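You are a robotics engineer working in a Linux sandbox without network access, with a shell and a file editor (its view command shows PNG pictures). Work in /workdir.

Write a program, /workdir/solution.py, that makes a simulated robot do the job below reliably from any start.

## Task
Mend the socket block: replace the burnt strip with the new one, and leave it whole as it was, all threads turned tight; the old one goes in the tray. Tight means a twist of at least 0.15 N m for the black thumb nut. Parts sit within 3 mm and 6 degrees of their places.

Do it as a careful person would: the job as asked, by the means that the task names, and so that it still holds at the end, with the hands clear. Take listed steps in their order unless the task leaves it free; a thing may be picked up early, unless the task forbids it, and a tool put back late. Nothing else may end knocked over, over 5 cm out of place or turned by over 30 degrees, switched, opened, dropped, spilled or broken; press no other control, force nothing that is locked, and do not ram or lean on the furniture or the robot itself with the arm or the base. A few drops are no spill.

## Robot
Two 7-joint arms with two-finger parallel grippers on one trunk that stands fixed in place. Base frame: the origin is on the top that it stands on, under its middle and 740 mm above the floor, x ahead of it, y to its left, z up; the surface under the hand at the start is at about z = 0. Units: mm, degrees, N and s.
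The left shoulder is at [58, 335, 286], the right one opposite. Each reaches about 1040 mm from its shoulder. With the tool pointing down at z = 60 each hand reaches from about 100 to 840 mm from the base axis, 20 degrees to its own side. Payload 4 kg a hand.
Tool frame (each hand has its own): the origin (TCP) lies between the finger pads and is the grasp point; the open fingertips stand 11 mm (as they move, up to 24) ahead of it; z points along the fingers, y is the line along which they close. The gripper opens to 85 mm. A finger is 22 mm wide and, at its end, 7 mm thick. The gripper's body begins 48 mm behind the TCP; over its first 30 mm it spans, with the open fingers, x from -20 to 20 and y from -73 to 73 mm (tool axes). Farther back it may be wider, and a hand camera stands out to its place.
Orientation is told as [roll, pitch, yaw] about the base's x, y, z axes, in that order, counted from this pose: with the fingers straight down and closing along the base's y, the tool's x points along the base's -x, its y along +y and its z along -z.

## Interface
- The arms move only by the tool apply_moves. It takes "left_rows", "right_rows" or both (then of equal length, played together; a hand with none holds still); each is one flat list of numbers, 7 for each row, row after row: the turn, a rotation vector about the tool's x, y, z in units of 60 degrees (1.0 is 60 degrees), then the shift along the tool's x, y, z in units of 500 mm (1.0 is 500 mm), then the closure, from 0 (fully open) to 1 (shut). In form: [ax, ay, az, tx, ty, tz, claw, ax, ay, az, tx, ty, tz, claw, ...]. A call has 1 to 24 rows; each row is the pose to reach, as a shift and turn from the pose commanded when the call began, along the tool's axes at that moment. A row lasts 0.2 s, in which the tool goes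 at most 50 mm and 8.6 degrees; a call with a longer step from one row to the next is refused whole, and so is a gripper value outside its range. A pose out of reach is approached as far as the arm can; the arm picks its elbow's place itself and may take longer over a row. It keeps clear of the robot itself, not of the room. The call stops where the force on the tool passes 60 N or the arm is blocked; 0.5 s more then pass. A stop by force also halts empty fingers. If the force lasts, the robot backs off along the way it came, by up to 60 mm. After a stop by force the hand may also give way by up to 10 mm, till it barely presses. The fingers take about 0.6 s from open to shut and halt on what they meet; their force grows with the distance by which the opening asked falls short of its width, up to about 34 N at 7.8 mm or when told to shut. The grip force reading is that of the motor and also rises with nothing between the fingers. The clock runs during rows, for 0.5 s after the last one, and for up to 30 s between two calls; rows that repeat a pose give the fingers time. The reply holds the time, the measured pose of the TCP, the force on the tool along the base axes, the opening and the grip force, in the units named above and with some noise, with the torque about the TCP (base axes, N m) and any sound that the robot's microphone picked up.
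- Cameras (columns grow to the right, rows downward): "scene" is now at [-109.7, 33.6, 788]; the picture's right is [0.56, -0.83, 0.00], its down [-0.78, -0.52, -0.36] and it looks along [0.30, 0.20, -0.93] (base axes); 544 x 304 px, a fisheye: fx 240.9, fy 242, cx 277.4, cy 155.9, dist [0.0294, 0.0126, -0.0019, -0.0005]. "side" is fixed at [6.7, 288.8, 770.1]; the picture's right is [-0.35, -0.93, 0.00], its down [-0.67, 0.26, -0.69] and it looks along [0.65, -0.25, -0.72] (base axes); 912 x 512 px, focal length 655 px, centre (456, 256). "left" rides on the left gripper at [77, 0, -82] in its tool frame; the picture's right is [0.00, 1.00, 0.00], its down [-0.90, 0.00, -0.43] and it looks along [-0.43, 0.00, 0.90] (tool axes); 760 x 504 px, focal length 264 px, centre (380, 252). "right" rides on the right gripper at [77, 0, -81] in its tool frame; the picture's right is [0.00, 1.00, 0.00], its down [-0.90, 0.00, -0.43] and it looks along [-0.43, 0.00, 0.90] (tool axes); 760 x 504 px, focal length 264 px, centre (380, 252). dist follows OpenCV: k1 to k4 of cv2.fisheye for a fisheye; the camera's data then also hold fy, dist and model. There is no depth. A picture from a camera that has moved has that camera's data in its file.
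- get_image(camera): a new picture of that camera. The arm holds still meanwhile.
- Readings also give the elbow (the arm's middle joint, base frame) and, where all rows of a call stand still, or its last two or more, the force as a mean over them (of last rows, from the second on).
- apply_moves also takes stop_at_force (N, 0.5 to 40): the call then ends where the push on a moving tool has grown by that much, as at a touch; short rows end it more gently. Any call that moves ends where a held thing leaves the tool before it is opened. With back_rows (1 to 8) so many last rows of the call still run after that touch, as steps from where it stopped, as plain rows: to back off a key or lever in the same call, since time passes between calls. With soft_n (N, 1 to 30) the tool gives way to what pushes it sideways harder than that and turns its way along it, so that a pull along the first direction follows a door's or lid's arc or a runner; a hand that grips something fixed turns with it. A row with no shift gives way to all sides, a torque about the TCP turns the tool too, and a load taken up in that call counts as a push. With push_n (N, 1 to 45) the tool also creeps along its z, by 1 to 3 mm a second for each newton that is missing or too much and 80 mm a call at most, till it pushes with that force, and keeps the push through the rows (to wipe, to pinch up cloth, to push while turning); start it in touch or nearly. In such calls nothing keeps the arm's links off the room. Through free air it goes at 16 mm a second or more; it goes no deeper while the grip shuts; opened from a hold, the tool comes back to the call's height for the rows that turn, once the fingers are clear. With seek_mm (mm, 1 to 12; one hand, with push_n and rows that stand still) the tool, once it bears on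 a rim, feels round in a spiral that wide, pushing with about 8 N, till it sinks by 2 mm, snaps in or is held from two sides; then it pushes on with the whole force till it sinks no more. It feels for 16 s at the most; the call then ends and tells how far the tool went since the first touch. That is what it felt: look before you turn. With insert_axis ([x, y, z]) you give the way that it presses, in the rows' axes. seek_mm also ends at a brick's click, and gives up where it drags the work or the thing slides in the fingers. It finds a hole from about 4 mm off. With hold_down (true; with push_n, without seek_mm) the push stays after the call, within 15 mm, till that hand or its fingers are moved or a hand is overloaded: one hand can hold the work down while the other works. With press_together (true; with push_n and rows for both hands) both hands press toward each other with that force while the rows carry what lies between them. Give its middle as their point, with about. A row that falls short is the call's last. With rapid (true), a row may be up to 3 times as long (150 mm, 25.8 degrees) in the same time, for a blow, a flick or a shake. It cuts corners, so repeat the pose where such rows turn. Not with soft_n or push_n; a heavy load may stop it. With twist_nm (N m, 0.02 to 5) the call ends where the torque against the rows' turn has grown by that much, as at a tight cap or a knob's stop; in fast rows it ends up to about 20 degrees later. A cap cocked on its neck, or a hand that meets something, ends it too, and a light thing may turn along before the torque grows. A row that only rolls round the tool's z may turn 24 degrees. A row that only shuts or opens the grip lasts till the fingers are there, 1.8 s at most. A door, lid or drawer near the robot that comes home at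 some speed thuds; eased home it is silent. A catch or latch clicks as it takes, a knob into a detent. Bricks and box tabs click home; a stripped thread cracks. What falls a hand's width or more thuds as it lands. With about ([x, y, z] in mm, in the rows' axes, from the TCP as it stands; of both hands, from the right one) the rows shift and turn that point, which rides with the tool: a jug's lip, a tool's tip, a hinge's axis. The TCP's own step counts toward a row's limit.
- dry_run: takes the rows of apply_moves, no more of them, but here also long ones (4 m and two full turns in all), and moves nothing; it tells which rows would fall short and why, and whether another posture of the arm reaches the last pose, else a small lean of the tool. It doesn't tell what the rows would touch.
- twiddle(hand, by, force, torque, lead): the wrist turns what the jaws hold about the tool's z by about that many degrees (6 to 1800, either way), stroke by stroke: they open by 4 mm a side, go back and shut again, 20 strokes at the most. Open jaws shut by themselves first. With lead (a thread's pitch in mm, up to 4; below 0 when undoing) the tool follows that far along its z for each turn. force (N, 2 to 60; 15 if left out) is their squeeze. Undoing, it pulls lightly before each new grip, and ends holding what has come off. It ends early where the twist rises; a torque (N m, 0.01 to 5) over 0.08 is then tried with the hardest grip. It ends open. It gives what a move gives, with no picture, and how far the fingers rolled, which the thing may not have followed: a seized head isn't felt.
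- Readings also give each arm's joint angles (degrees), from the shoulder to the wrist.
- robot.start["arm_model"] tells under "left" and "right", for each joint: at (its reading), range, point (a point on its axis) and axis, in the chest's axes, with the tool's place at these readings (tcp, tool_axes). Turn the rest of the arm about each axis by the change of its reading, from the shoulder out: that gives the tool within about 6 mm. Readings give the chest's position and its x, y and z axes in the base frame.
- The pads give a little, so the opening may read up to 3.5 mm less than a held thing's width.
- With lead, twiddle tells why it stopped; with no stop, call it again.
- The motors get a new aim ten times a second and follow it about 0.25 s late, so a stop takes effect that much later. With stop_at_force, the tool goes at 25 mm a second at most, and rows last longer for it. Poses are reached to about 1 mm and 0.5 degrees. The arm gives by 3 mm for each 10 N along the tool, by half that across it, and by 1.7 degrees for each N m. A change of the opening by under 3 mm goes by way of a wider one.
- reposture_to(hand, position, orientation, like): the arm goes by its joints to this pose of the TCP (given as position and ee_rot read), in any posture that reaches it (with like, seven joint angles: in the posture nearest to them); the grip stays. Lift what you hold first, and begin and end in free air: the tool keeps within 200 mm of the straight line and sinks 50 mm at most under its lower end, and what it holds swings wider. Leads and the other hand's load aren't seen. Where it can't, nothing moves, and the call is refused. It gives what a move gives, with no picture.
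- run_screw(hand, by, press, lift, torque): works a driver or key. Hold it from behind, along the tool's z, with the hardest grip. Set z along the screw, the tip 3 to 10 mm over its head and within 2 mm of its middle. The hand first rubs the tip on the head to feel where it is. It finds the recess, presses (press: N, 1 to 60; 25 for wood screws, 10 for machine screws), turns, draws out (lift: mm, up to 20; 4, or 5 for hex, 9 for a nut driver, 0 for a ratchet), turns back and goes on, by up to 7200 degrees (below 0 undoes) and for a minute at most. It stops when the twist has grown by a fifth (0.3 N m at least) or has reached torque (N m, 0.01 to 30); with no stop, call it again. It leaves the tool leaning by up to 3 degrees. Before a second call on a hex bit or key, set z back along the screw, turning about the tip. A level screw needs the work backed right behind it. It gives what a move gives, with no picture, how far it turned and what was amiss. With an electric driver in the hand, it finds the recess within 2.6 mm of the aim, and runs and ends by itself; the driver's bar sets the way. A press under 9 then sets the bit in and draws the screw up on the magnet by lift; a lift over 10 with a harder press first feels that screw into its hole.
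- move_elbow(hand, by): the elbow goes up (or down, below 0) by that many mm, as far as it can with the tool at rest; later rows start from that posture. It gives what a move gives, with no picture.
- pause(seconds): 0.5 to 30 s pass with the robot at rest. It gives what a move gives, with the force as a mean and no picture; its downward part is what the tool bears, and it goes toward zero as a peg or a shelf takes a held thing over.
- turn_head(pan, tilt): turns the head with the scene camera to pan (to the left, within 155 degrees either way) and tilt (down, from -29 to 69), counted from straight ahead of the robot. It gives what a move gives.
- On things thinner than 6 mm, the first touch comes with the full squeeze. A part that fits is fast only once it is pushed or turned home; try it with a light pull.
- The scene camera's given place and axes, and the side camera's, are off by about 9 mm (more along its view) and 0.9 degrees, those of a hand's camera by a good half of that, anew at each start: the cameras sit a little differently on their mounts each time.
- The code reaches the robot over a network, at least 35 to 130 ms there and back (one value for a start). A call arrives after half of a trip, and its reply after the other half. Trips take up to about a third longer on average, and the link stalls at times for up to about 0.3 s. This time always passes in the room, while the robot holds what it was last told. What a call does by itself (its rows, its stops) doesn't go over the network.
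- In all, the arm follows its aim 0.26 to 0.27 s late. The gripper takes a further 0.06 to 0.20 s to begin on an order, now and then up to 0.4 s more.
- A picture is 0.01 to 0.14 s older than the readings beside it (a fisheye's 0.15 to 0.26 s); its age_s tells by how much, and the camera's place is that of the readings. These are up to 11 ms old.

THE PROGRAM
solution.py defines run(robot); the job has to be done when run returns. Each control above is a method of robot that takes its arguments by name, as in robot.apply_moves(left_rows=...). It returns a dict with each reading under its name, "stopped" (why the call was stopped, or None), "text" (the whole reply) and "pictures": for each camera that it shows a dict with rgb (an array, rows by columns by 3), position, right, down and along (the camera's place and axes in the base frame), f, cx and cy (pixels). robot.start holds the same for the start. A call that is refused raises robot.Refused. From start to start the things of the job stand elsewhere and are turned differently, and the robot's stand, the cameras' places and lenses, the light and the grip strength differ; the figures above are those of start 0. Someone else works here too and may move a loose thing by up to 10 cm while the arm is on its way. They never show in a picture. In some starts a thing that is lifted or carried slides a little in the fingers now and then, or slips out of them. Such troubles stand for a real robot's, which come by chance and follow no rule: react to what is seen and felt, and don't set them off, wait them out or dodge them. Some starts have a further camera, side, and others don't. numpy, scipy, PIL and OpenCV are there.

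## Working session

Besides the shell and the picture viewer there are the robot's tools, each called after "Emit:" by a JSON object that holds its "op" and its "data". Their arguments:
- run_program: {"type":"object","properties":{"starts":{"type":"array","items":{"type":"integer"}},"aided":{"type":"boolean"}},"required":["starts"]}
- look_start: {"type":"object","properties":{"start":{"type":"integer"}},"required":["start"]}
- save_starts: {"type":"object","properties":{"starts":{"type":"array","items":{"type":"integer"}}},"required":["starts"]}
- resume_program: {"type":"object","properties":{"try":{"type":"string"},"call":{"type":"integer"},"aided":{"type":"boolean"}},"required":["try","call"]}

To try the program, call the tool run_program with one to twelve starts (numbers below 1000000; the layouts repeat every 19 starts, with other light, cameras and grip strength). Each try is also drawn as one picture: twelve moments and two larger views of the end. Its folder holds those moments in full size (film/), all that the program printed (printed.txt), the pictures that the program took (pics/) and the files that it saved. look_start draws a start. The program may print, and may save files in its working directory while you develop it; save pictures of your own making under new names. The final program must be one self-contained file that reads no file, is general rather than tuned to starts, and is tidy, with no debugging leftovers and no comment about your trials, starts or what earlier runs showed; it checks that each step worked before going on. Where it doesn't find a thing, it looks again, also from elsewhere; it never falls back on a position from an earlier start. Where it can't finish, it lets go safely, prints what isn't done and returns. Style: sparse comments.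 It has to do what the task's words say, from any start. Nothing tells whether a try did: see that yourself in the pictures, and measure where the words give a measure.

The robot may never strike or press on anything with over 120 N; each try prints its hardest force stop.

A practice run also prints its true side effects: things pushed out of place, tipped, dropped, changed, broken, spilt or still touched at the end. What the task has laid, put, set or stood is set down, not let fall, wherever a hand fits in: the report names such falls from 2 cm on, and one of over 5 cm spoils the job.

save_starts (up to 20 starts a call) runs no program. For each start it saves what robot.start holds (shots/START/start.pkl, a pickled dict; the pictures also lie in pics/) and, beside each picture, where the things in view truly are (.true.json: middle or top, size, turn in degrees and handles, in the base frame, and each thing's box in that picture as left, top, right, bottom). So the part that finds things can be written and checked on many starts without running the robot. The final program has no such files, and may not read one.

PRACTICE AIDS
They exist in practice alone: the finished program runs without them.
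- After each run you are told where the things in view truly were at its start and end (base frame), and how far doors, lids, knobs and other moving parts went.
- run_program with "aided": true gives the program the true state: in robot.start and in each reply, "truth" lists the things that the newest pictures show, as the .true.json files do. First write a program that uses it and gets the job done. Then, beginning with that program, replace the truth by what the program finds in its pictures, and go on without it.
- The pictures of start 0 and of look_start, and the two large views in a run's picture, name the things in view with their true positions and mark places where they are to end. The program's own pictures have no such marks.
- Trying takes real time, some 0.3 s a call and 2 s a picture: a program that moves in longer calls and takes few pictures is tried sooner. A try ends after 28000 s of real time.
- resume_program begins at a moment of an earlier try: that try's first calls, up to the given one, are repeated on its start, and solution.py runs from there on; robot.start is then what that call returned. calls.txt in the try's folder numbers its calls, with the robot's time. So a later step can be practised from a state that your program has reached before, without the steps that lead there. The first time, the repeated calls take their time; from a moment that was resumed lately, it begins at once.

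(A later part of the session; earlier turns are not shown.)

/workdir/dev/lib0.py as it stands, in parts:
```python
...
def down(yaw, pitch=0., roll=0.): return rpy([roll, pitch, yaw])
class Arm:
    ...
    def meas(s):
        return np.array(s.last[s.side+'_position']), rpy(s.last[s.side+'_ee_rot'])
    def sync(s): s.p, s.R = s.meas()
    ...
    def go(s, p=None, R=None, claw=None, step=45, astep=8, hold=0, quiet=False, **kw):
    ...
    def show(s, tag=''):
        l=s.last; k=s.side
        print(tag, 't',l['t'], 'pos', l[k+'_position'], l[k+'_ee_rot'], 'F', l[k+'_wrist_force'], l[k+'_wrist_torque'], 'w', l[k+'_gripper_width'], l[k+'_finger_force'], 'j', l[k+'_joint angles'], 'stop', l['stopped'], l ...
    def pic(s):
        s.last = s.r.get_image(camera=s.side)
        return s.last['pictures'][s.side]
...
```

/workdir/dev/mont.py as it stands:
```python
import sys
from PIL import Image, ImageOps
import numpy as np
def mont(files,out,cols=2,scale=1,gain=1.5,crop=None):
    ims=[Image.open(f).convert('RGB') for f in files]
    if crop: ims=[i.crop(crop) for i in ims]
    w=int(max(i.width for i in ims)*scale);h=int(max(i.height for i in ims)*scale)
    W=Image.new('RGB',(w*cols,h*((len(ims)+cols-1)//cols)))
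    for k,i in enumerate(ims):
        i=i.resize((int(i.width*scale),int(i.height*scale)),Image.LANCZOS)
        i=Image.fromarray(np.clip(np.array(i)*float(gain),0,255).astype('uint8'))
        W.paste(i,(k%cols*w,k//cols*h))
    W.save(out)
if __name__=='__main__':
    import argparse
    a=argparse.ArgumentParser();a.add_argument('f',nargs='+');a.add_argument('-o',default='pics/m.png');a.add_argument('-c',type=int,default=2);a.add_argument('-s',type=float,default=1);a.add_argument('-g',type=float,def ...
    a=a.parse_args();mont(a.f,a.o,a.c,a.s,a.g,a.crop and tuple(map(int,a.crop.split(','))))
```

Emit:
{"op": "run_program", "data": {"starts": [3], "aided": true}}

```text
start 3: the program ran to its end; ended at 92 s after 22 calls; force stops 0; side effects: none; picture: runs/003_start3/film.png
truly, at the start (base frame, mm): new strip middle [865.0, -142.0, 16.0], turned 119.0 degrees; orange block cover middle [555.0, 70.0, 30.0], turned 180.0 degrees; white outlet middle [625.0, 70.0, 43.0], turned 180.0 degrees; white outlet middle [555.0, 70.0, 43.0], turned 180.0 degrees; white outlet middle [485.0, 70.0, 43.0], turned 180.0 degrees; black thumb nut middle [686.0, 70.0, 49.0], turned -180.0 degrees; black thumb nut middle [424.0, 70.0, 49.0], turned -180.0 degrees; tray top [272.0, -68.0, 14.0], turned 0.0 degrees; socket block leaflet middle [541.0, -270.0, 133.0], turned -173.0 degrees; plywood repair board middle [555.0, 10.0, 8.0], turned -180.0 degrees; tray middle [272.0, -68.0, 21.0], turned -180.0 degrees; grey socket block base middle [530.0, 92.0, 32.0], turned 180.0 degrees
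truly, at the end (base frame, mm): new strip middle [865.0, -142.0, 16.0], turned 119.0 degrees; orange block cover middle [554.0, 70.0, 30.0], turned 180.0 degrees; white outlet middle [624.0, 70.0, 43.0], turned 180.0 degrees; white outlet middle [554.0, 70.0, 43.0], turned 180.0 degrees; white outlet middle [484.0, 70.0, 43.0], turned 180.0 degrees; black thumb nut middle [685.0, 70.0, 49.0], turned 180.0 degrees; black thumb nut middle [423.0, 70.0, 52.0], turned -51.0 degrees; tray top [272.0, -68.0, 14.0], turned 0.0 degrees; grey socket block base middle [529.0, 92.0, 32.0], turned 180.0 degrees; plywood repair board middle [555.0, 10.0, 8.0], turned 180.0 degrees; tray middle [272.0, -68.0, 21.0], turned 180.0 degrees; socket block leaflet middle [541.0, -270.0, 133.0], turned -173.0 degrees
[0.0, -0.02, 0.0] w 42.9 0.0 j [15.7, 34.9, -29.5, 101.5, 21.7, 49.2, 124.9] stop None []
go [424.  70.  65.] t 27.2 pos [423.0, 69.8, 64.5] [-0.2, 0.0, 0.0] F [-0.8, -0.5, -0.8] [0.01, 0.02, 0.01] w 42.9 0.0 j [18.8, 40.0, -25.0, 104.5, 24.4, 40.8, 122.6] stop None []
  pause t 28.3 pos [423.1, 69.7, 64.7] [-0.2, -0.1, 0.0] F [0.2, 0.9, -0.4] [-0.02, 0.02, 0.0] w 42.9 0.1 j [18.8, 40.0, -25.0, 104.5, 24.4, 40.8, 122.6] stop None []
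{'stopped': None, 't': 91.6, 'left_position': [423.4, 70.2, 69.3], 'left_ee_rot': [-0.1, -0.3, -50.5], 'left_wrist_force': [-0.5, 0.3, -0.2], 'left_mean force': [-0.03, 0.1, -0.02], 'left_wrist_torque': [0.01, 0.03, 0.05], 'left_gripper_width': 38.8, 'left_finger_force': 0.1, 'left_joint angles': [64.3, 42.7, 44.8, 106.3, -40.4, 47.9, -128.2], 'left_elbow': [190.0, 71.0, 591.7], 'fingers rolled': -850.0, 'strokes': 5}
[{'name': 'new strip', 'centre': [865.0, -142.0, 16.0], 'size': [200.0, 12.0, 15.0], 'yaw': 119.0, 'tilt': 6, 'foot_top_z': [0.0, 33.0]}, {'name': 'orange block cover', 'centre': [554.0, 70.0, 30.0], 'size': [300.0, 58.0, 24.0], 'yaw': 180.0, 'tilt': 0, 'foot_top_z': [18.0, 42.0]}, {'name': 'white outlet', 'centre': [624.0, 70.0, 43.0], 'size': [50.0, 46.0, 18.0], 'yaw': 180.0, 'tilt': 0, 'foot_top_z': [34.0, 52.0]}, {'name': 'white outlet', 'centre': [554.0, 70.0, 43.0], 'size': [50.0, 46.0, 18.0], 'yaw': 180.0, 'tilt': 0, 'foot_top_z': [34.0, 52.0]}, {'name': 'white outlet', 'centre': [484.0, 70.0, 43.0], 'size': [50.0, 46.0, 18.0], 'yaw': 180.0, 'tilt': 0, 'foot_top_z': [34.0, 52.0]}, {'name': 'black thumb nut', 'centre': [685.0, 70.0, 49.0], 'size': [26.0, 26.0, 15.0], 'yaw': 180.0, 'tilt': 0, 'foot_top_z': [42.0, 57.0]}, {'name': 'black thumb nut', 'centre': [423.0, 70.0, 52.0], 'size': [26.0, 26.0, 15.0], 'yaw': -51.0, 'tilt': 0, 'foot_top_z': [44.0, 59.0]}, {'name': 'tray', 'top': [272.0, -68.0, 14.0], 'size': [232.0, 78.0], 'yaw': 0.0}, {'name': 'grey socket block base', 'centre': [529.0, 92.0, 32.0], 'size': [350.0, 101.0, 45.0], 'yaw': 180.0, 'tilt': 0, 'foot_top_z': [9.0, 54.0]}, {'name': 'plywood repair board', 'centre': [555.0, 10.0, 8.0], 'size': [820.0, 280.0, 16.0], 'yaw': 180.0, 'tilt': 0, 'foot_top_z': [0.0, 16.0]}, {'name': 'tray', 'centre':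 [272.0, -68.0, 21.0], 'size': [240.0, 85.0, 22.0], 'yaw': 180.0, 'tilt': 0, 'foot_top_z': [10.0, 32.0]}, {'name': 'socket block leaflet', 'centre': [541.0, -270.0, 133.0], 'size': [420.0, 193.0, 265.0], 'yaw': -173.0, 'tilt': 0, 'foot_top_z': [0.0, 265.0]}]
```

```bash
cd /workdir; cut -c1-200 runs/003_start3/printed.txt | head -30; python3 dev/mont.py runs/003_start3/pics/0[12]*_left.png
```

```text
[417.1 193.5 326.1]
go [424.  70. 120.] t 1.8 pos [424.4, 72.2, 120.0] [0.1, 0.0, 0.0] F [-0.3, -0.4, 0.0] [0.01, -0.02, 0.03] w 85.1 0.1 j [15.9, 34.9, -28.9, 101.3, 21.5, 49.4, 125.3] stop None []
  pause t 2.9 pos [424.4, 72.5, 120.4] [0.0, -0.1, 0.0] F [0.5, -0.2, -0.2] [0.01, 0.02, -0.04] w 85.1 0.0 j [15.8, 34.7, -28.9, 101.5, 21.5, 49.1, 125.4] stop None []
  pause t 4.0 pos [424.3, 72.5, 120.3] [0.0, -0.1, 0.0] F [0.2, 0.4, 1.2] [0.01, 0.06, 0.01] w 85.1 0.1 j [15.8, 34.8, -28.9, 101.5, 21.5, 49.1, 125.4] stop None []
  pause t 6.5 pos [424.3, 72.5, 120.3] [0.0, -0.1, 0.0] F [-0.7, 0.0, -0.2] [0.02, 0.0, -0.03] w 85.1 0.1 j [15.8, 34.8, -28.9, 101.5, 21.5, 49.1, 125.4] stop None []
go [524.  70. 120.] t 7.7 pos [523.5, 70.4, 119.7] [0.0, 0.1, 0.0] F [-0.2, 0.6, -0.3] [0.02, 0.01, 0.02] w 85.1 0.1 j [13.7, 43.7, -27.2, 83.3, 21.7, 58.4, 134.1] stop None []
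  pause t 8.9 pos [523.1, 70.4, 119.8] [0.0, -0.1, 0.0] F [0.6, -0.7, -0.3] [-0.01, 0.0, -0.02] w 85.1 0.0 j [13.8, 43.4, -27.1, 83.6, 21.7, 58.0, 134.0] stop None []
  pause t 9.9 pos [523.1, 70.4, 119.7] [0.0, -0.1, 0.0] F [-0.6, 0.6, -0.1] [0.02, 0.01, -0.02] w 85.1 0.0 j [13.8, 43.5, -27.1, 83.6, 21.7, 58.0, 134.0] stop None []
  pause t 12.5 pos [523.1, 70.4, 119.8] [0.0, -0.1, 0.0] F [-0.5, 0.2, 0.1] [0.01, -0.02, 0.01] w 85.1 0.0 j [13.8, 43.5, -27.1, 83.6, 21.7, 58.0, 134.0] stop None []
go [424.  70. 120.] t 16.1 pos [424.2, 69.8, 120.2] [0.0, 0.1, 90.1] F [0.1, -0.3, -0.6] [0.01, 0.0, 0.01] w 85.1 0.1 j [31.7, 31.6, -5.3, 101.9, 3.8, 46.7, 51.1] stop None []
  pause t 17.1 pos [424.1, 69.8, 120.0] [0.0, 0.1, 90.1] F [0.9, 0.5, 0.0] [-0.01, 0.01, 0.04] w 85.1 0.1 j [31.7, 31.6, -5.3, 101.9, 3.8, 46.7, 51.1] stop None []
  pause t 18.2 pos [424.1, 69.8, 120.1] [0.0, 0.1, 90.1] F [-0.1, 0.7, 0.2] [0.0, -0.01, -0.02] w 85.1 0.0 j [31.7, 31.6, -5.3, 101.9, 3.8, 46.7, 51.1] stop None []
  pause t 20.8 pos [424.1, 69.8, 120.1] [0.0, 0.1, 90.1] F [0.0, -0.3, 0.6] [0.01, 0.03, 0.01] w 85.1 0.0 j [31.7, 31.6, -5.3, 101.9, 3.8, 46.7, 51.1] stop None []
go [424.  70. 120.] t 24.4 pos [423.8, 70.1, 120.0] [-0.2, -0.1, 0.0] F [-0.1, -0.6, 0.2] [0.03, -0.01, 0.02] w 42.9 0.1 j [15.7, 34.9, -29.5, 101.5, 21.7, 49.2, 124.9] stop None []
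  pause t 25.5 pos [423.8, 70.1, 120.1] [-0.2, -0.1, 0.0] F [0.0, 0.0, 0.2] [0.0, -0.02, 0.0] w 42.9 0.0 j [15.7, 34.9, -29.5, 101.5, 21.7, 49.2, 124.9] stop None []
go [424.  70.  65.] t 27.2 pos [423.0, 69.8, 64.5] [-0.2, 0.0, 0.0] F [-0.8, -0.5, -0.8] [0.01, 0.02, 0.01] w 42.9 0.0 j [18.8, 40.0, -25.0, 104.5, 24.4, 40.8, 122.6] stop None []
  pause t 28.3 pos [423.1, 69.7, 64.7] [-0.2, -0.1, 0.0] F [0.2, 0.9, -0.4] [-0.02, 0.02, 0.0] w 42.9 0.1 j [18.8, 40.0, -25.0, 104.5, 24.4, 40.8, 122.6] stop None []
{'stopped': None, 't': 91.6, 'left_position': [423.4, 70.2, 69.3], 'left_ee_rot': [-0.1, -0.3, -50.5], 'left_wrist_force': [-0.5, 0.3, -0.2], 'left_mean force': [-0.03, 0.1, -0.02], 'left_wrist_torque
[{'name': 'new strip', 'centre': [865.0, -142.0, 16.0], 'size': [200.0, 12.0, 15.0], 'yaw': 119.0, 'tilt': 6, 'foot_top_z': [0.0, 33.0]}, {'name': 'orange block cover', 'centre': [554.0, 70.0, 30.0], 
```

View /workdir/pics/m.png

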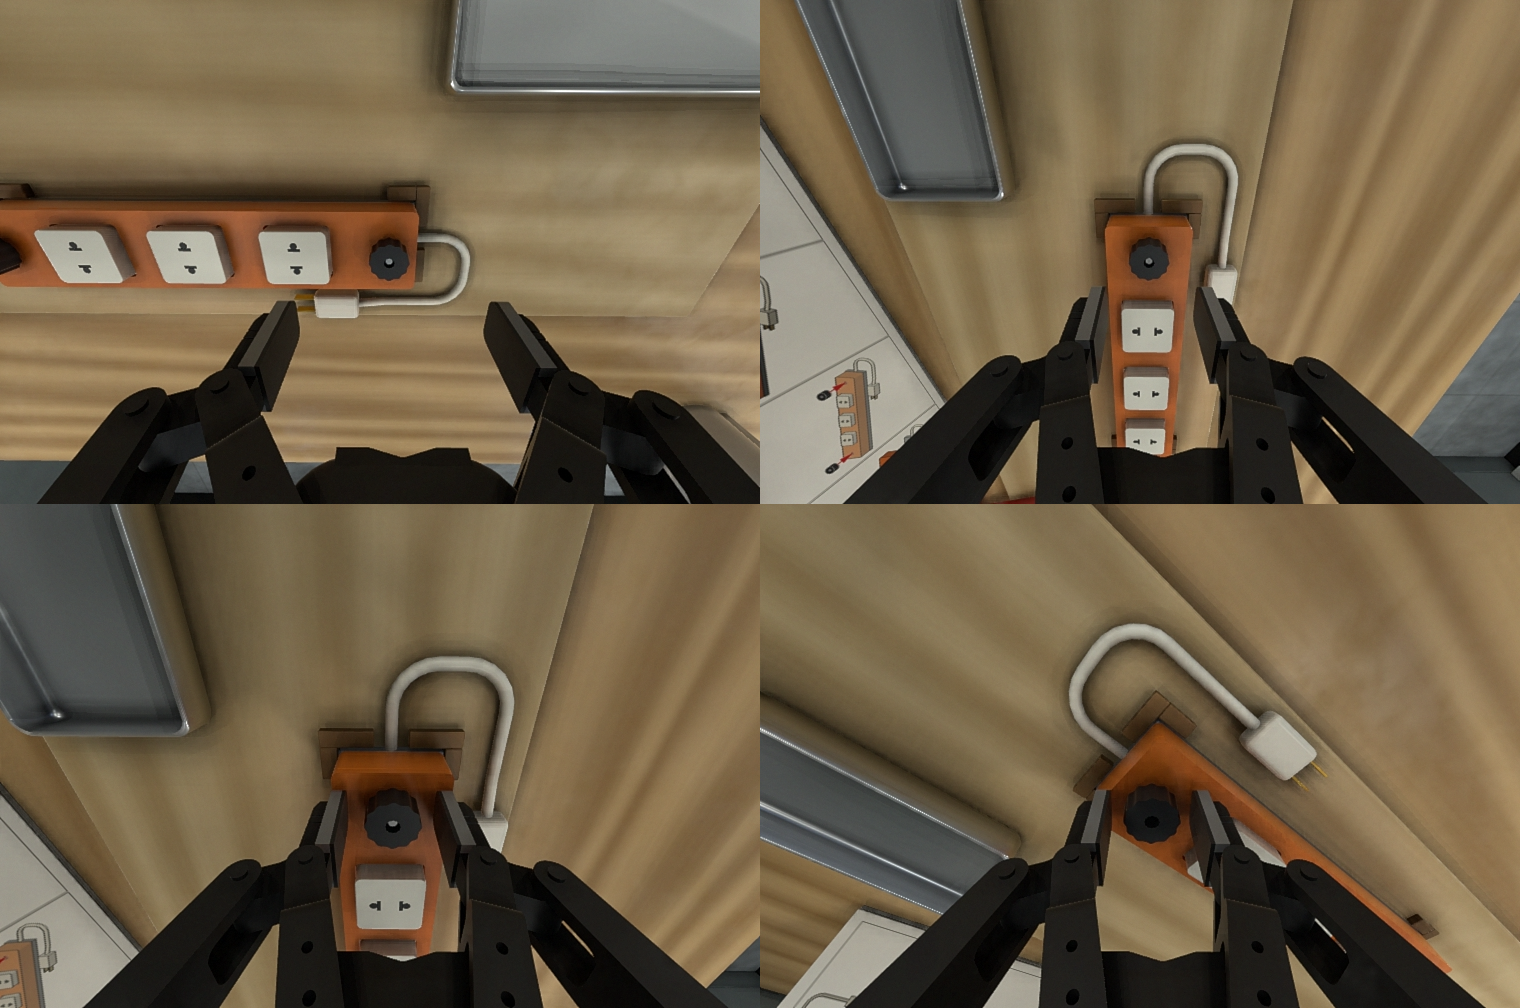

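```bash
cd /workdir; tail -3 runs/003_start3/calls.txt; cat >> dev/lib0.py <<'E'
def info(r, side='left'):
    print({k.replace(side+'_',''):v for k,v in r.items() if k not in ('text','truth','pictures') and not k.startswith(('right' if side=='left' else 'left'+'_','chest','head'))})
def tell(robot, cam='side', skip=('tray','plywood repair board','socket block leaflet')):
    r=robot.get_image(camera=cam)
    for t in r['truth']:
        if t['name'] not in skip and 'centre' in t: print('    T',t['name'],t['centre'],t['size'],'yaw',t['yaw'],'tilt',t['tilt'],t['foot_top_z'], {k:v for k,v in t.items() if k not in ('name','centre','size','yaw','tilt','foot_top_z','box')})
    return r
E
cat > dev/e3.py <<'E'
def run(robot):
    L = Arm(robot,'left')
    L.go([423.3,70,66.5],down(0),claw=0.55,hold=2)
    for k in range(5):
        r=robot.twiddle(hand='left',by=-1800,lead=-1.0); info(r); L.last=r; L.sync()
        print([ (t['centre'],t['yaw'],t['foot_top_z']) for t in robot.get_image(camera='left')['truth'] if 'nut' in t['name']])
        if r['left_gripper_width']<30: break
E
cat dev/lib0.py dev/e3.py > solution.py
```

```text
20 91.6 s twiddle
21 91.7 s get_image
22 91.8 s get_image
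```

Emit:
{"op": "resume_program", "data": {"try": "003_start3", "call": 20, "aided": true}}

```text
start 3: the program ran to its end; ended at 229 s after 5 calls; force stops 0; side effects: xb nut1 is still touched; picture: runs/004_start3/film.png
truly, at the start (base frame, mm): new strip middle [865.0, -142.0, 16.0], turned 119.0 degrees; orange block cover middle [555.0, 70.0, 30.0], turned 180.0 degrees; white outlet middle [625.0, 70.0, 43.0], turned 180.0 degrees; white outlet middle [555.0, 70.0, 43.0], turned 180.0 degrees; white outlet middle [485.0, 70.0, 43.0], turned 180.0 degrees; black thumb nut middle [686.0, 70.0, 49.0], turned -180.0 degrees; black thumb nut middle [424.0, 70.0, 49.0], turned -180.0 degrees; tray top [272.0, -68.0, 14.0], turned 0.0 degrees; socket block leaflet middle [541.0, -270.0, 133.0], turned -173.0 degrees; plywood repair board middle [555.0, 10.0, 8.0], turned -180.0 degrees; tray middle [272.0, -68.0, 21.0], turned -180.0 degrees; grey socket block base middle [530.0, 92.0, 32.0], turned 180.0 degrees
truly, at the end (base frame, mm): new strip middle [865.0, -142.0, 16.0], turned 119.0 degrees; orange block cover middle [555.0, 70.0, 30.0], turned 180.0 degrees; white outlet middle [625.0, 70.0, 43.0], turned 180.0 degrees; white outlet middle [555.0, 70.0, 43.0], turned 180.0 degrees; white outlet middle [485.0, 70.0, 43.0], turned 180.0 degrees; black thumb nut middle [686.0, 70.0, 49.0], turned -180.0 degrees; black thumb nut middle [424.0, 71.0, 61.0], turned -67.0 degrees; tray top [272.0, -68.0, 14.0], turned 0.0 degrees; grey socket block base middle [530.0, 92.0, 32.0], turned 180.0 degrees; plywood repair board middle [555.0, 10.0, 8.0], turned 180.0 degrees; tray middle [272.0, -68.0, 21.0], turned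 180.0 degrees; socket block leaflet middle [541.0, -270.0, 133.0], turned -173.0 degrees
go [423.3  70.   66.5] t 94.0 pos [423.8, 69.6, 65.7] [-0.1, 0.0, 0.1] F [-0.2, -0.1, 0.4] [-0.02, 0.01, 0.01] w 38.7 0.2 j [70.4, 48.1, 56.3, 106.4, -49.9, 54.2, -170.8] stop None []
{'stopped': None, 't': 162.3, 'position': [423.6, 70.7, 68.1], 'ee_rot': [-0.7, 0.2, -0.5], 'wrist_force': [-0.2, 0.0, 0.5], 'mean force': [-0.18, 0.04, 0.04], 'wrist_torque': [-0.03, 0.02, -0.01], 'gripper_width': 38.0, 'finger_force': 0.0, 'joint angles': [69.4, 47.1, 55.2, 106.6, -49.3, 53.8, -170.2], 'elbow': [176.8, 39.6, 571.0], 'fingers rolled': -720.0, 'strokes': 5}
[([685.0, 70.0, 49.0], 180.0, [42.0, 57.0]), ([423.0, 70.0, 54.0], -57.0, [46.0, 61.0])]
{'stopped': 'it has come off its thread and is still held', 't': 229.1, 'position': [424.5, 70.8, 74.9], 'ee_rot': [-0.2, -0.5, -0.1], 'wrist_force': [-0.4, -0.4, 0.0], 'wrist_torque': [0.0, -0.01, 0.01], 'gripper_width': 23.8, 'finger_force': 34.3, 'joint angles': [71.7, 47.7, 58.6, 106.5, -50.1, 55.4, -170.1], 'elbow': [163.6, 33.0, 565.6], 'fingers rolled': -720.0, 'strokes': 5}
[([686.0, 70.0, 49.0], -180.0, [42.0, 57.0]), ([424.0, 71.0, 61.0], -67.0, [53.0, 68.0])]
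```

```bash
cd /workdir; tail -3 runs/004_start3/calls.txt; cat >> dev/lib0.py <<'E'
def exact(A, p, R=None, **kw):
    A.go(p,R,quiet=True,hold=1,**kw)
    p=np.array(p,float); Rt=A.R.copy()
    for k in range(2):
        m,Rm=A.meas()
        if np.linalg.norm(m-p)<0.4: break
        A.sync(); A.go(p,Rt,quiet=True,hold=1)
    A.show('exact %s'%np.round(p,1))
def grip(A,c):
    A.go(claw=c,quiet=True); A.show('grip %.2f'%c)
E
cat > dev/e4.py <<'E'
def run(robot):
    L = Arm(robot,'left'); L.claw=1
    L.go([424.5,70.8,120],down(0)); L.pic()
    L.go([300,70,120]); L.go([300,70,45]); L.go([300,70,25],stop_at_force=3,step=5); info(L.last); grip(L,0.5); L.go([300,70,120]); L.pic()
    L.go([686,70,120],down(60)); exact(L,[686,70,66])
    for k in range(5):
        r=robot.twiddle(hand='left',by=-1800,lead=-1.0); info(r); L.last=r; L.sync()
        if r['left_gripper_width']<30: break
    L.claw=1
    L.go(L.p+[0,0,45]); L.go([250,70,120],down(0)); L.go([250,70,45]); L.go([250,70,25],stop_at_force=3,step=5); grip(L,0.5); L.go([250,70,120],claw=0)
    L.go([555,70,120]); exact(L,[555,70,45]); L.pic(); grip(L,1); L.pic()
    L.go([555,70,55],step=3); L.go([555,70,120],step=10); L.pic(); tell(robot)
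    L.go([555,220,120]); L.go([555,220,45]); L.go([555,220,10],stop_at_force=3,step=5); grip(L,0); L.go([555,220,120]); L.pic()
    L.go([500,70,100]); L.pic();L.go([600,70,80]); L.pic(); tell(robot,'left')
E
cat dev/lib0.py dev/e4.py > solution.py
```

```text
23 162.4 s get_image
24 229.1 s twiddle
25 229.1 s get_image
```

Emit:
{"op": "resume_program", "data": {"try": "004_start3", "call": 25, "aided": true}}

```text
start 3: the program ran to its end; ended at 269 s after 41 calls; force stops 0; side effects: xb base was pushed out of place; picture: runs/005_start3/film.png
truly, at the start (base frame, mm): new strip middle [865.0, -142.0, 16.0], turned 119.0 degrees; orange block cover middle [555.0, 70.0, 30.0], turned 180.0 degrees; white outlet middle [625.0, 70.0, 43.0], turned 180.0 degrees; white outlet middle [555.0, 70.0, 43.0], turned 180.0 degrees; white outlet middle [485.0, 70.0, 43.0], turned 180.0 degrees; black thumb nut middle [686.0, 70.0, 49.0], turned -180.0 degrees; black thumb nut middle [424.0, 70.0, 49.0], turned -180.0 degrees; tray top [272.0, -68.0, 14.0], turned 0.0 degrees; socket block leaflet middle [541.0, -270.0, 133.0], turned -173.0 degrees; plywood repair board middle [555.0, 10.0, 8.0], turned -180.0 degrees; tray middle [272.0, -68.0, 21.0], turned -180.0 degrees; grey socket block base middle [530.0, 92.0, 32.0], turned 180.0 degrees
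truly, at the end (base frame, mm): new strip middle [865.0, -142.0, 16.0], turned 119.0 degrees; orange block cover middle [554.0, 218.0, 20.0], turned -180.0 degrees; white outlet middle [624.0, 218.0, 33.0], turned -180.0 degrees; white outlet middle [554.0, 218.0, 33.0], turned -180.0 degrees; white outlet middle [484.0, 218.0, 33.0], turned -180.0 degrees; black thumb nut middle [685.0, 219.0, 39.0], turned -180.0 degrees; black thumb nut middle [300.0, 69.0, 18.0], turned -68.0 degrees; tray top [272.0, -68.0, 14.0], turned 0.0 degrees; plywood repair board middle [555.0, 10.0, 8.0], turned 180.0 degrees; grey socket block base middle [529.0, 240.0, 22.0], turned -180.0 degrees; socket block leaflet middle [541.0, -270.0, 133.0], turned -173.0 degrees; tray middle [272.0, -68.0, 21.0], turned 180.0 degrees
ilt 0 [109.0, 127.0] {}
    T black thumb nut [685.0, 71.0, 126.0] [26.0, 26.0, 15.0] yaw -180.0 tilt 0 [118.0, 133.0] {}
    T black thumb nut [300.0, 69.0, 18.0] [26.0, 26.0, 15.0] yaw -68.0 tilt 0 [10.0, 25.0] {}
    T grey socket block base [529.0, 92.0, 107.0] [350.0, 101.0, 45.0] yaw -180.0 tilt 0 [84.0, 130.0] {}
go [555. 220. 120.] t 261.8 pos [554.2, 218.5, 121.3] [0.1, -0.1, 0.1] F [0.2, -0.4, -6.7] [0.01, -0.04, -0.03] w 58.0 33.8 j [52.8, 71.8, 95.4, 91.4, -71.6, 94.6, -139.9] stop None []
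go [555. 220.  45.] t 262.8 pos [554.3, 218.2, 44.6] [0.0, -0.1, 0.0] F [-0.6, 0.3, -5.8] [-0.01, -0.04, 0.03] w 58.0 32.9 j [52.7, 78.8, 90.8, 94.9, -78.9, 89.8, -137.8] stop None []
go [555. 220.  10.] t 264.2 pos [554.0, 218.6, 35.5] [0.1, 0.1, 0.0] F [1.0, 0.0, -4.2] [0.01, 0.23, 0.01] w 58.0 33.6 j [52.6, 79.4, 89.9, 95.1, -79.3, 88.9, -137.7] stop stopped in row 4 (left hand): the force on the tool changed by as much as was asked; the commanded pose now lies on the row's line, as far along as the tool got []
grip 0.00 t 265.2 pos [554.1, 218.6, 35.7] [0.1, 0.1, 0.1] F [-0.7, 0.0, 0.2] [0.0, -0.03, -0.01] w 85.3 0.2 j [52.6, 79.3, 89.8, 95.1, -79.3, 88.9, -137.7] stop None []
go [555. 220. 120.] t 266.3 pos [553.0, 222.0, 120.0] [0.1, 0.0, 0.1] F [-0.7, 0.0, -0.4] [0.0, -0.01, 0.01] w 85.3 0.0 j [52.6, 72.0, 95.4, 91.8, -71.7, 94.6, -139.2] stop None []
go [500.  70. 100.] t 267.8 pos [498.7, 70.9, 100.4] [0.3, 0.0, 0.1] F [0.3, 0.3, -0.4] [-0.01, 0.01, 0.02] w 85.3 0.1 j [70.4, 75.3, 96.0, 91.7, -74.7, 95.3, -157.2] stop None []
go [600.  70.  80.] t 269.1 pos [599.2, 71.0, 78.4] [0.2, 0.4, 0.0] F [-0.1, -0.6, 0.8] [0.0, 0.02, -0.02] w 85.3 0.2 j [56.6, 78.2, 91.4, 70.7, -79.0, 95.5, -165.3] stop None []
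    T new strip [865.0, -142.0, 16.0] [200.0, 12.0, 15.0] yaw 119.0 tilt 6 [0.0, 33.0] {}
    T orange block cover [554.0, 218.0, 20.0] [300.0, 58.0, 24.0] yaw -180.0 tilt 0 [8.0, 32.0] {}
    T white outlet [624.0, 218.0, 33.0] [50.0, 46.0, 18.0] yaw -180.0 tilt 0 [24.0, 42.0] {}
    T white outlet [554.0, 218.0, 33.0] [50.0, 46.0, 18.0] yaw -180.0 tilt 0 [24.0, 42.0] {}
    T white outlet [484.0, 218.0, 33.0] [50.0, 46.0, 18.0] yaw -180.0 tilt 0 [24.0, 42.0] {}
    T black thumb nut [685.0, 219.0, 39.0] [26.0, 26.0, 15.0] yaw -180.0 tilt 0 [32.0, 47.0] {}
    T black thumb nut [300.0, 69.0, 18.0] [26.0, 26.0, 15.0] yaw -68.0 tilt 0 [10.0, 25.0] {}
    T grey socket block base [529.0, 240.0, 22.0] [350.0, 101.0, 45.0] yaw -180.0 tilt 0 [-1.0, 44.0] {}
```

```bash
cd /workdir; cut -c1-420 runs/005_start3/printed.txt | head -20; cat runs/005_start3/calls.txt | sed -n 24,50p
```

```text
go [424.5  70.8 120. ] t 229.9 pos [423.9, 71.3, 118.4] [-0.2, -0.1, -0.1] F [0.6, 0.2, 0.0] [0.01, 0.01, 0.01] w 23.9 34.5 j [75.7, 46.7, 67.4, 104.1, -48.6, 64.0, -170.4] stop None []
go [300.  70. 120.] t 231.4 pos [300.2, 68.9, 119.9] [0.1, 0.1, 0.0] F [-0.5, 0.5, -0.3] [0.0, 0.03, 0.0] w 23.9 33.5 j [99.1, 48.0, 84.0, 120.8, -53.9, 65.9, -168.6] stop None []
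go [300.  70.  45.] t 232.4 pos [299.5, 68.7, 45.8] [0.1, 0.2, 0.1] F [-0.3, 0.1, 0.0] [0.02, -0.03, -0.03] w 23.9 33.7 j [93.4, 54.7, 73.4, 124.8, -66.2, 58.7, -160.8] stop None []
go [300.  70.  25.] t 233.8 pos [300.7, 69.0, 33.9] [0.1, 0.1, 0.0] F [-0.5, 0.2, 0.7] [-0.04, -0.02, -0.01] w 23.9 33.5 j [92.4, 55.8, 71.6, 125.1, -68.3, 57.7, -159.4] stop stopped in row 4 (left hand): the force on the tool changed by as much as was asked; the commanded pose now lies on the row's line, as far along as the tool got []
{'stopped': "stopped in row 4 (left hand): the force on the tool changed by as much as was asked; the commanded pose now lies on the row's line, as far along as the tool got", 't': 233.8, 'position': [300.7, 69.0, 33.9], 'ee_rot': [0.1, 0.1, 0.0], 'wrist_force': [-0.5, 0.2, 0.7], 'wrist_torque': [-0.04, -0.02, -0.01], 'gripper_width': 23.9, 'finger_force': 33.5, 'joint angles': [92.4, 55.8, 71.6, 125.1, -68.3, 57.7, 
grip 0.50 t 234.8 pos [300.7, 69.0, 33.9] [0.1, 0.1, 0.0] F [-0.8, 0.0, 0.6] [0.0, 0.01, -0.02] w 42.9 0.1 j [92.4, 55.8, 71.6, 125.1, -68.3, 57.6, -159.4] stop None []
go [300.  70. 120.] t 235.7 pos [299.8, 69.3, 120.9] [0.0, 0.1, 0.0] F [1.4, 0.4, 0.1] [0.0, 0.02, 0.0] w 42.9 0.1 j [98.9, 46.5, 82.8, 121.0, -53.0, 64.4, -169.6] stop None []
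go [686.  70. 120.] t 237.9 pos [453.6, 70.7, 120.5] [0.0, -0.1, 24.3] F [0.4, -0.4, 0.5] [0.01, 0.0, 0.01] w 42.9 0.1 j [72.0, 88.1, 117.5, 98.8, -83.4, 116.6, -175.4] stop None []
exact [686.  70.  66.] t 240.5 pos [453.1, 70.9, 78.0] [-0.1, 0.0, 23.7] F [-0.2, -0.6, -0.2] [0.0, -0.01, 0.02] w 42.9 0.1 j [71.8, 94.2, 117.0, 101.2, -89.1, 117.2, -175.1] stop None []
{'stopped': 'the jaws are shut, and hold nothing', 't': 242.9, 'position': [453.2, 71.0, 77.9], 'ee_rot': [-0.1, -0.1, 23.7], 'wrist_force': [-0.3, 0.3, -0.3], 'mean force': [0.08, -0.02, -0.09], 'wrist_torque': [0.04, -0.03, 0.0], 'gripper_width': 0.2, 'finger_force': 26.1, 'joint angles': [71.8, 94.2, 117.0, 101.3, -89.1, 117.2, -175.1], 'elbow': [204.5, -62.8, 249.5], 'fingers rolled': 0.0, 'strokes': 0}
go [453.2  71.  122.9] t 243.7 pos [452.9, 70.9, 121.5] [-0.2, 0.1, 23.7] F [0.7, -0.1, 0.6] [0.02, -0.02, -0.01] w 0.2 26.3 j [73.1, 85.1, 113.9, 99.0, -81.1, 112.7, -175.1] stop None []
go [250.  70. 120.] t 245.7 pos [250.6, 70.1, 118.5] [-0.2, 0.1, 0.0] F [-0.3, -0.1, -0.1] [-0.02, 0.0, 0.01] w 0.2 26.6 j [99.3, 86.3, 123.2, 126.6, -65.8, 113.7, -146.4] stop None []
go [250.  70.  45.] t 246.5 pos [250.7, 69.0, 89.0] [0.1, 0.3, 0.1] F [-0.3, 0.2, 0.5] [0.01, 0.0, 0.01] w 0.2 27.0 j [97.9, 92.7, 123.0, 128.2, -70.1, 117.4, -145.7] stop None []
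go [250.  70.  25.] t 247.3 pos [250.6, 69.1, 89.1] [0.0, 0.3, 0.1] F [-0.4, 0.2, 0.9] [-0.02, -0.03, -0.02] w 0.2 26.7 j [97.9, 92.7, 122.9, 128.2, -70.1, 117.4, -145.6] stop None []
grip 0.50 t 248.5 pos [250.6, 69.1, 89.1] [0.0, 0.3, 0.1] F [0.3, -0.9, 0.4] [-0.01, -0.06, 0.0] w 42.7 0.0 j [97.9, 92.7, 122.9, 128.2, -70.1, 117.4, -145.6] stop None []
go [250.  70. 120.] t 249.7 pos [251.5, 70.8, 186.3] [-0.2, 0.3, 0.2] F [-0.3, -0.8, -0.1] [0.01, -0.01, 0.02] w 85.1 0.1 j [100.7, 76.0, 126.5, 120.4, -57.4, 112.4, -149.3] stop None []
go [555.  70. 120.] t 251.7 pos [557.1, 70.9, 184.9] [0.1, 0.6, 0.1] F [0.3, -0.2, -1.0] [-0.01, 0.03, 0.03] w 85.1 0.1 j [60.9, 69.0, 97.4, 72.9, -71.4, 103.3, -164.7] stop None []
exact [555.  70.  45.] t 255.0 pos [555.5, 69.7, 45.4] [0.1, 0.0, 0.1] F [0.2, 0.1, 0.1] [-0.01, -0.01, 0.02] w 85.1 0.0 j [63.1, 80.6, 91.2, 82.5, -80.8, 92.3, -160.4] stop None []
grip 1.00 t 256.8 pos [555.0, 69.8, 45.3] [0.2, 0.0, 0.1] F [0.5, 0.6, 0.2] [0.03, 0.38, -0.09] w 58.0 33.0 j [63.2, 80.6, 91.1, 82.6, -80.7, 92.2, -160.4] stop None []
go [555.  70.  55.] t 258.3 pos [554.0, 70.8, 53.6] [0.2, 0.0, 0.1] F [0.6, 0.3, -6.7] [0.0, -0.04, -0.01] w 58.0 33.9 j [63.3, 79.7, 91.4, 82.7, -79.8, 92.6, -160.3] stop None []
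24 229.1 s twiddle
25 229.1 s get_image
26 229.9 s apply_moves
27 230.0 s get_image
28 231.4 s apply_moves
29 232.4 s apply_moves
30 233.8 s apply_moves
31 234.8 s apply_moves
32 235.7 s apply_moves
33 235.8 s get_image
34 237.9 s apply_moves
35 238.9 s apply_moves
36 239.7 s apply_moves
37 240.5 s apply_moves
38 242.9 s twiddle
39 243.7 s apply_moves
40 245.7 s apply_moves
41 246.5 s apply_moves
42 247.3 s apply_moves
43 248.5 s apply_moves
44 249.7 s apply_moves
45 251.7 s apply_moves
46 252.9 s apply_moves
47 254.1 s apply_moves
48 255.0 s apply_moves
49 255.1 s get_image
50 256.8 s apply_moves
```

```bash
cd /workdir; cat > dev/kin.py <<'E'
import numpy as np
from scipy.spatial.transform import Rotation as Rot
UP = np.array([0., 0., 1.])

def turn(axis, deg):
    x, y, z = axis
    K = np.array([[0, -z, y], [z, 0, -x], [-y, x, 0.]])
    a = np.radians(deg)
    return np.eye(3) + np.sin(a) * K + (1 - np.cos(a)) * K @ K

def rotvec(R):
    return Rot.from_matrix(R).as_rotvec(degrees=True)

def tool(heading, lean=0.):
    """Fingers down, leaning out toward the heading, the camera on top."""
    return turn(UP, heading) @ turn((0, -1, 0), lean) @ np.diag([1., -1., -1.])

class Chain:
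    def __init__(self, start, side):
        m = start['arm_model'][side]
        o, C = np.array(start['chest position']), np.array(start['chest axes']).T
        self.at = np.array(m['at']); self.lim = np.array(m['range'])
        self.pts = np.array(m['point']) @ C.T + o
        self.axes = np.array(m['axis']) @ C.T
        self.axes /= np.linalg.norm(self.axes, axis=1)[:, None]
        self.tcp = C @ m['tcp'] + o
        self.R = Rot.from_matrix(C @ np.array(m['tool_axes']).T).as_matrix()
    def fk(self, q):
        R, t = np.eye(3), np.zeros(3)
        P, A = np.empty((7, 3)), np.empty((7, 3))
        for i in range(7):
            P[i], A[i] = R @ self.pts[i] + t, R @ self.axes[i]
            R = R @ turn(self.axes[i], q[i] - self.at[i])
            t = P[i] - R @ self.pts[i]
        return R @ self.tcp + t, R @ self.R, P, A
    def follow(self, q, p, R, n=20, w=1000.):
        q = np.array(q, float)
        for _ in range(n):
            p0, R0, P, A = self.fk(q)
            e = np.r_[(p - p0) / w, np.radians(rotvec(R @ R0.T))]
            if np.abs(e[:3]).max()*w < .05 and np.abs(e[3:]).max()<1e-4: return q, True
            J = np.vstack([np.cross(A, p0 - P).T / w, A.T])
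            d = np.degrees(J.T @ np.linalg.solve(J @ J.T + 1e-6 * np.eye(6), e))
            q = q + d * min(1, 10 / np.abs(d).max())
        return q, False
E
cat > dev/k1.py <<'E'
import pickle,re,sys
from kin import *
np.set_printoptions(precision=1,suppress=True,linewidth=200)
st=pickle.load(open('../shots/3/start.pkl','rb'))
C=Chain(st,'left')
prev=None
for f in ('../runs/003_start3/printed.txt','../runs/005_start3/printed.txt'):
  for l in open(f):
    m=re.search(r'pos (\[.*?\]) (\[.*?\]) .* j (\[.*?\])',l)
    if not m or 'pause' in l: continue
    p,r,q=[np.array(eval(g)) for g in m.groups()]
    R=Rot.from_euler('xyz',r,degrees=True).as_matrix()@np.diag([-1,1,-1])
    pp,RR,_,_=C.fk(q)
    s=''
    if prev is not None:
        qq=prev.copy(); p0,R0,_,_=C.fk(qq); rv=rotvec(RR@R0.T)
        for k in range(1,21):
            qq,ok=C.follow(qq,p0+(pp-p0)*k/20,Rot.from_rotvec(rv*k/20,degrees=True).as_matrix()@R0)
        s=qq-q
    print(p,pp-p,rotvec(RR@R.T),q,s); prev=q
E
cd dev; python3 k1.py | head -24
```

```text
[424.4  72.2 120. ] [ 0.3 -0.1  0.1] [ 0. -0.  0.] [ 15.9  34.9 -28.9 101.3  21.5  49.4 125.3] 
[523.5  70.4 119.7] [-0.4 -0.1 -0.4] [ 0.   0.1 -0. ] [ 13.7  43.7 -27.2  83.3  21.7  58.4 134.1] [-0.4  0.2 -0.7 -0.   0.6  0.1 -0.4]
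[424.2  69.8 120.2] [-0.3  0.3 -0.5] [ 0.1  0.  -0. ] [ 31.7  31.6  -5.3 101.9   3.8  46.7  51.1] [ 0.9 -0.1  1.3  0.  -0.9 -0.   0.9]
[423.8  70.1 120. ] [-1.  -0.2  0.3] [ 0.   0.1 -0. ] [ 15.7  34.9 -29.5 101.5  21.7  49.2 124.9] [-0.2  0.1 -0.3 -0.   0.3  0.1 -0.2]
[423.   69.8  64.5] [-0.6  0.1  0.1] [0.1 0.  0. ] [ 18.8  40.  -25.  104.5  24.4  40.8 122.6] [-0.7  0.2 -1.1 -0.   1.   0.3 -0.9]
[423.9  71.3 118.4] [-0.6  0.   0.1] [ 0.   0.1 -0.1] [  75.7   46.7   67.4  104.1  -48.6   64.  -170.4] [-59.5 -12.  -95.7  -2.3  69.5 -15.4 296.3]
[300.2  68.9 119.9] [-0.1 -0.2 -0.1] [ 0.1  0.  -0. ] [  99.1   48.    84.   120.8  -53.9   65.9 -168.6] [ -2.8  -8.1 -10.1  -0.1   6.8  -8.8  -7.8]
[299.5  68.7  45.8] [ 0.   0.3 -0.2] [ 0.  -0.  -0.1] [  93.4   54.7   73.4  124.8  -66.2   58.7 -160.8] [ 0.2  0.4  0.5  0.  -0.3  0.5  0.3]
[300.7  69.   33.9] [-0.7 -0.2  0.2] [-0.   0.1 -0. ] [  92.4   55.8   71.6  125.1  -68.3   57.7 -159.4] [ 0.1  0.1  0.2  0.  -0.1  0.2  0.1]
[300.7  69.   33.9] [-0.2 -0.   0.2] [ 0.  0. -0.] [  92.4   55.8   71.6  125.1  -68.3   57.6 -159.4] [ 0.  0.  0.  0. -0.  0.  0.]
[299.8  69.3 120.9] [ 0.3  0.1 -0.1] [-0.  -0.1  0.1] [  98.9   46.5   82.8  121.   -53.    64.4 -169.6] [ 0.1  0.6  0.7  0.  -0.4  0.7  0.5]
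[453.6  70.7 120.5] [ 0.2 -0.2  0.2] [ 0.  -0.1 -0.1] [  72.    88.1  117.5   98.8  -83.4  116.6 -175.4] [  3.3 -31.6 -38.8   0.1  25.9 -41.1 -12.8]
[453.1  70.9  78. ] [ 0.4 -0.1  0.2] [ 0.  -0.1 -0. ] [  71.8   94.2  117.   101.2  -89.1  117.2 -175.1] [ 0.8 -2.  -2.5  0.   1.6 -2.9  0. ]
[452.9  70.9 121.5] [ 0.3 -0.1  0.3] [-0.  -0.1  0.1] [  73.1   85.1  113.9   99.   -81.1  112.7 -175.1] [-2.1  4.7  6.1 -0.1 -3.9  6.9  0.6]
[250.6  70.1 118.5] [ 0.  -0.1  0.1] [ 0.  -0.1 -0.1] [  99.3   86.3  123.2  126.6  -65.8  113.7 -146.4] [ 0.5 -0.8 -0.8  0.   0.  -1.2 -0.5]
[250.7  69.   89. ] [-0.3  0.1  0.4] [-0.1  0.   0. ] [  97.9   92.7  123.   128.2  -70.1  117.4 -145.7] [ 1.4 -2.7 -2.9  0.   0.1 -4.  -1.3]
[250.6  69.1  89.1] [-0.6  0.1 -0.1] [ 0.1  0.1 -0.1] [  97.9   92.7  122.9  128.2  -70.1  117.4 -145.6] [-0.  0.  0. -0. -0.  0.  0.]
[250.6  69.1  89.1] [-0.6  0.1 -0.1] [ 0.1  0.1 -0.1] [  97.9   92.7  122.9  128.2  -70.1  117.4 -145.6] [0. 0. 0. 0. 0. 0. 0.]
[251.5  70.8 186.3] [ 0.1 -0.2 -0.1] [-0.1 -0.  -0.1] [ 100.7   76.   126.5  120.4  -57.4  112.4 -149.3] [-3.4  4.6  4.8 -0.1 -0.3  6.6  4.1]
[557.1  70.9 184.9] [ 0.1  0.  -0.3] [-0.   0.   0.1] [  60.9   69.    97.4   72.9  -71.4  103.3 -164.7] [-1.   5.4  9.1 -0.  -7.5  7.2  1.7]
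[555.5  69.7  45.4] [ 0.2 -0.6  0.2] [-0.  -0.1 -0. ] [  63.1   80.6   91.2   82.5  -80.8   92.3 -160.4] [-0.  -0.1 -0.1 -0.   0.1 -0.1 -0. ]
[555.   69.8  45.3] [-0.1 -0.7 -0.3] [-0.1 -0.  -0. ] [  63.2   80.6   91.1   82.6  -80.7   92.2 -160.4] [ 0.   0.1  0.1  0.  -0.1  0.1  0. ]
[554.   70.8  53.6] [-0.5 -0.6  0. ] [-0. -0. -0.] [  63.3   79.7   91.4   82.7  -79.8   92.6 -160.3] [ 0.   0.2  0.2  0.  -0.2  0.2  0. ]
[554.1  70.3 121.7] [-0.2 -0.5 -0.4] [-0.1  0.  -0. ] [  62.9   73.9   94.7   79.3  -74.8   97.3 -162. ] [-0.   0.2  0.2  0.  -0.2  0.2  0.1]
```

```bash
cd /workdir/dev; cat > k2.py <<'E'
import pickle,re,sys
from kin import *
np.set_printoptions(precision=0,suppress=True,linewidth=200)
st=pickle.load(open('../shots/0/start.pkl','rb'))
C=Chain(st,'left')
def seed(C,p,R):
    sh=C.pts[1]; w=p-R[:,2]*309.5
    az=np.degrees(np.arctan2(w[1]-sh[1],w[0]-sh[0]))
    q=np.array([-az,50,0,60,0,60,0.]); 
    p0,R0,_,_=C.fk(q); rv=rotvec(R@R0.T)
    for k in range(1,21): q,ok=C.follow(q,p0+(p-p0)*k/20,Rot.from_rotvec(rv*k/20,degrees=True).as_matrix()@R0)
    return q,ok
for nut,leans in (((786,70,49),(12,16,20,25,30,35,45)),((686,70,49),(0,)),((524,70,49),(0,)),((424,70,49),(0,)),((321,349,49),(0,))):
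  nut=np.array(nut,float)
  az=np.degrees(np.arctan2(nut[1]-335,nut[0]-58))
  for lean in leans:
    def pose(h):
        R=tool(h,lean); return nut-R[:,2]*20,R
    q0,ok=seed(C,*pose(az)); out=[]
    for sg in (-1,1):
        q=q0.copy();h=az;mx=0
        while True:
            qn,ok=C.follow(q,*pose(h+sg*5))
            if not ok or qn[3]<18 or (np.abs(qn)>C.lim[:,1]-6).any() or abs(h-az)>250: break
            mx=max(mx,np.abs(qn-q).max()/5); q=qn;h+=sg*5
        out.append((h-az,q,round(mx,2),C.fk(q)[2][3]))
    print(nut,lean,q0,*out,sep='\n     ')
E
python3 k2.py
```

```text
[786.  70.  49.]
     12
     [20. 70.  1. 32. -1. 67.  1.]
     (np.float64(-40.0), array([15., 75., -9., 19.,  0., 77., 44.]), np.float64(1.08), array([455., 231., 393.]))
     (np.float64(40.0), array([ 25.,  75.,  11.,  20.,  -2.,  77., -42.]), np.float64(1.08), array([432., 165., 396.]))
[786.  70.  49.]
     16
     [20. 65.  0. 43. -0. 56.  1.]
     (np.float64(-50.0), array([ 11.,  75., -15.,  22.,   2.,  74.,  55.]), np.float64(1.12), array([458., 255., 399.]))
     (np.float64(55.0), array([ 28.,  76.,  18.,  18.,  -4.,  78., -59.]), np.float64(1.19), array([424., 144., 385.]))
[786.  70.  49.]
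     20
     [20. 62.  0. 52. -0. 46.  1.]
     (np.float64(-60.0), array([  9.,  77., -22.,  18.,   3.,  77.,  67.]), np.float64(1.46), array([466., 272., 380.]))
     (np.float64(60.0), array([ 31.,  76.,  24.,  20.,  -5.,  77., -66.]), np.float64(1.39), array([414., 125., 387.]))
[786.  70.  49.]
     25
     [19. 59. -0. 61. -0. 35.  1.]
     (np.float64(-60.0), array([  4.,  76., -29.,  26.,   5.,  71.,  69.]), np.float64(1.35), array([466., 304., 393.]))
     (np.float64(65.0), array([ 34.,  77.,  31.,  20.,  -7.,  77., -73.]), np.float64(1.79), array([404., 104., 375.]))
[786.  70.  49.]
     30
     [19. 57. -0. 69. -0. 24.  1.]
     (np.float64(-65.0), array([  2.,  79., -38.,  23.,   8.,  73.,  75.]), np.float64(1.79), array([472., 324., 370.]))
     (np.float64(65.0), array([ 39.,  77.,  39.,  26., -10.,  73., -74.]), np.float64(1.72), array([384.,  77., 378.]))
[786.  70.  49.]
     35
     [19. 55. -0. 76.  0. 14.  1.]
     (np.float64(-65.0), array([ -3.,  80., -48.,  27.,  14.,  70.,  76.]), np.float64(1.82), array([473., 356., 361.]))
     (np.float64(65.0), array([ 44.,  78.,  49.,  31., -14.,  69., -75.]), np.float64(1.75), array([364.,  51., 369.]))
[786.  70.  49.]
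     45
     [19. 55. -1. 87.  0. -7.  0.]
     (np.float64(-65.0), array([-10.,  87., -73.,  31.,  31.,  68.,  76.]), np.float64(1.98), array([472., 412., 311.]))
     (np.float64(70.0), array([ 47.,  87.,  74.,  22., -30.,  78., -82.]), np.float64(2.74), array([355.,  30., 304.]))
[686.  70.  49.]
     0
     [23. 64.  0. 43. -0. 73.  1.]
     (np.float64(-180.0), array([ 13.,  67., -32.,  43.,  30.,  76., 168.]), np.float64(0.94), array([438., 249., 452.]))
     (np.float64(180.0), array([  33.,   66.,   33.,   44.,  -31.,   76., -167.]), np.float64(0.94), array([387., 127., 457.]))
[524.  70.  49.]
     0
     [29. 45. -0. 87.  0. 49.  0.]
     (np.float64(-200.0), array([  3.,  56., -50.,  85.,  47.,  61., 166.]), np.float64(0.88), array([405., 321., 526.]))
     (np.float64(200.0), array([  57.,   53.,   50.,   88.,  -45.,   61., -165.]), np.float64(0.87), array([252.,  51., 536.]))
[424.  70.  49.]
     0
     [ 35.  37.  -1. 105.   1.  39.  -0.]
     (np.float64(-210.0), array([  2.,  51., -55., 103.,  51.,  55., 166.]), np.float64(0.85), array([383., 327., 556.]))
     (np.float64(210.0), array([  70.,   47.,   55.,  106.,  -48.,   54., -166.]), np.float64(0.85), array([175.,  39., 568.]))
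[321. 349.  49.]
     0
     [ -5.  22.  -1. 139.   1.  19.   0.]
     (np.float64(-230.0), array([-49.,  40., -63., 137.,  61.,  41., 165.]), np.float64(0.82), array([226., 535., 614.]))
     (np.float64(35.0), array([  2.,  22.,   9., 139., -10.,  19., -23.]), np.float64(0.67), array([219., 329., 675.]))
```

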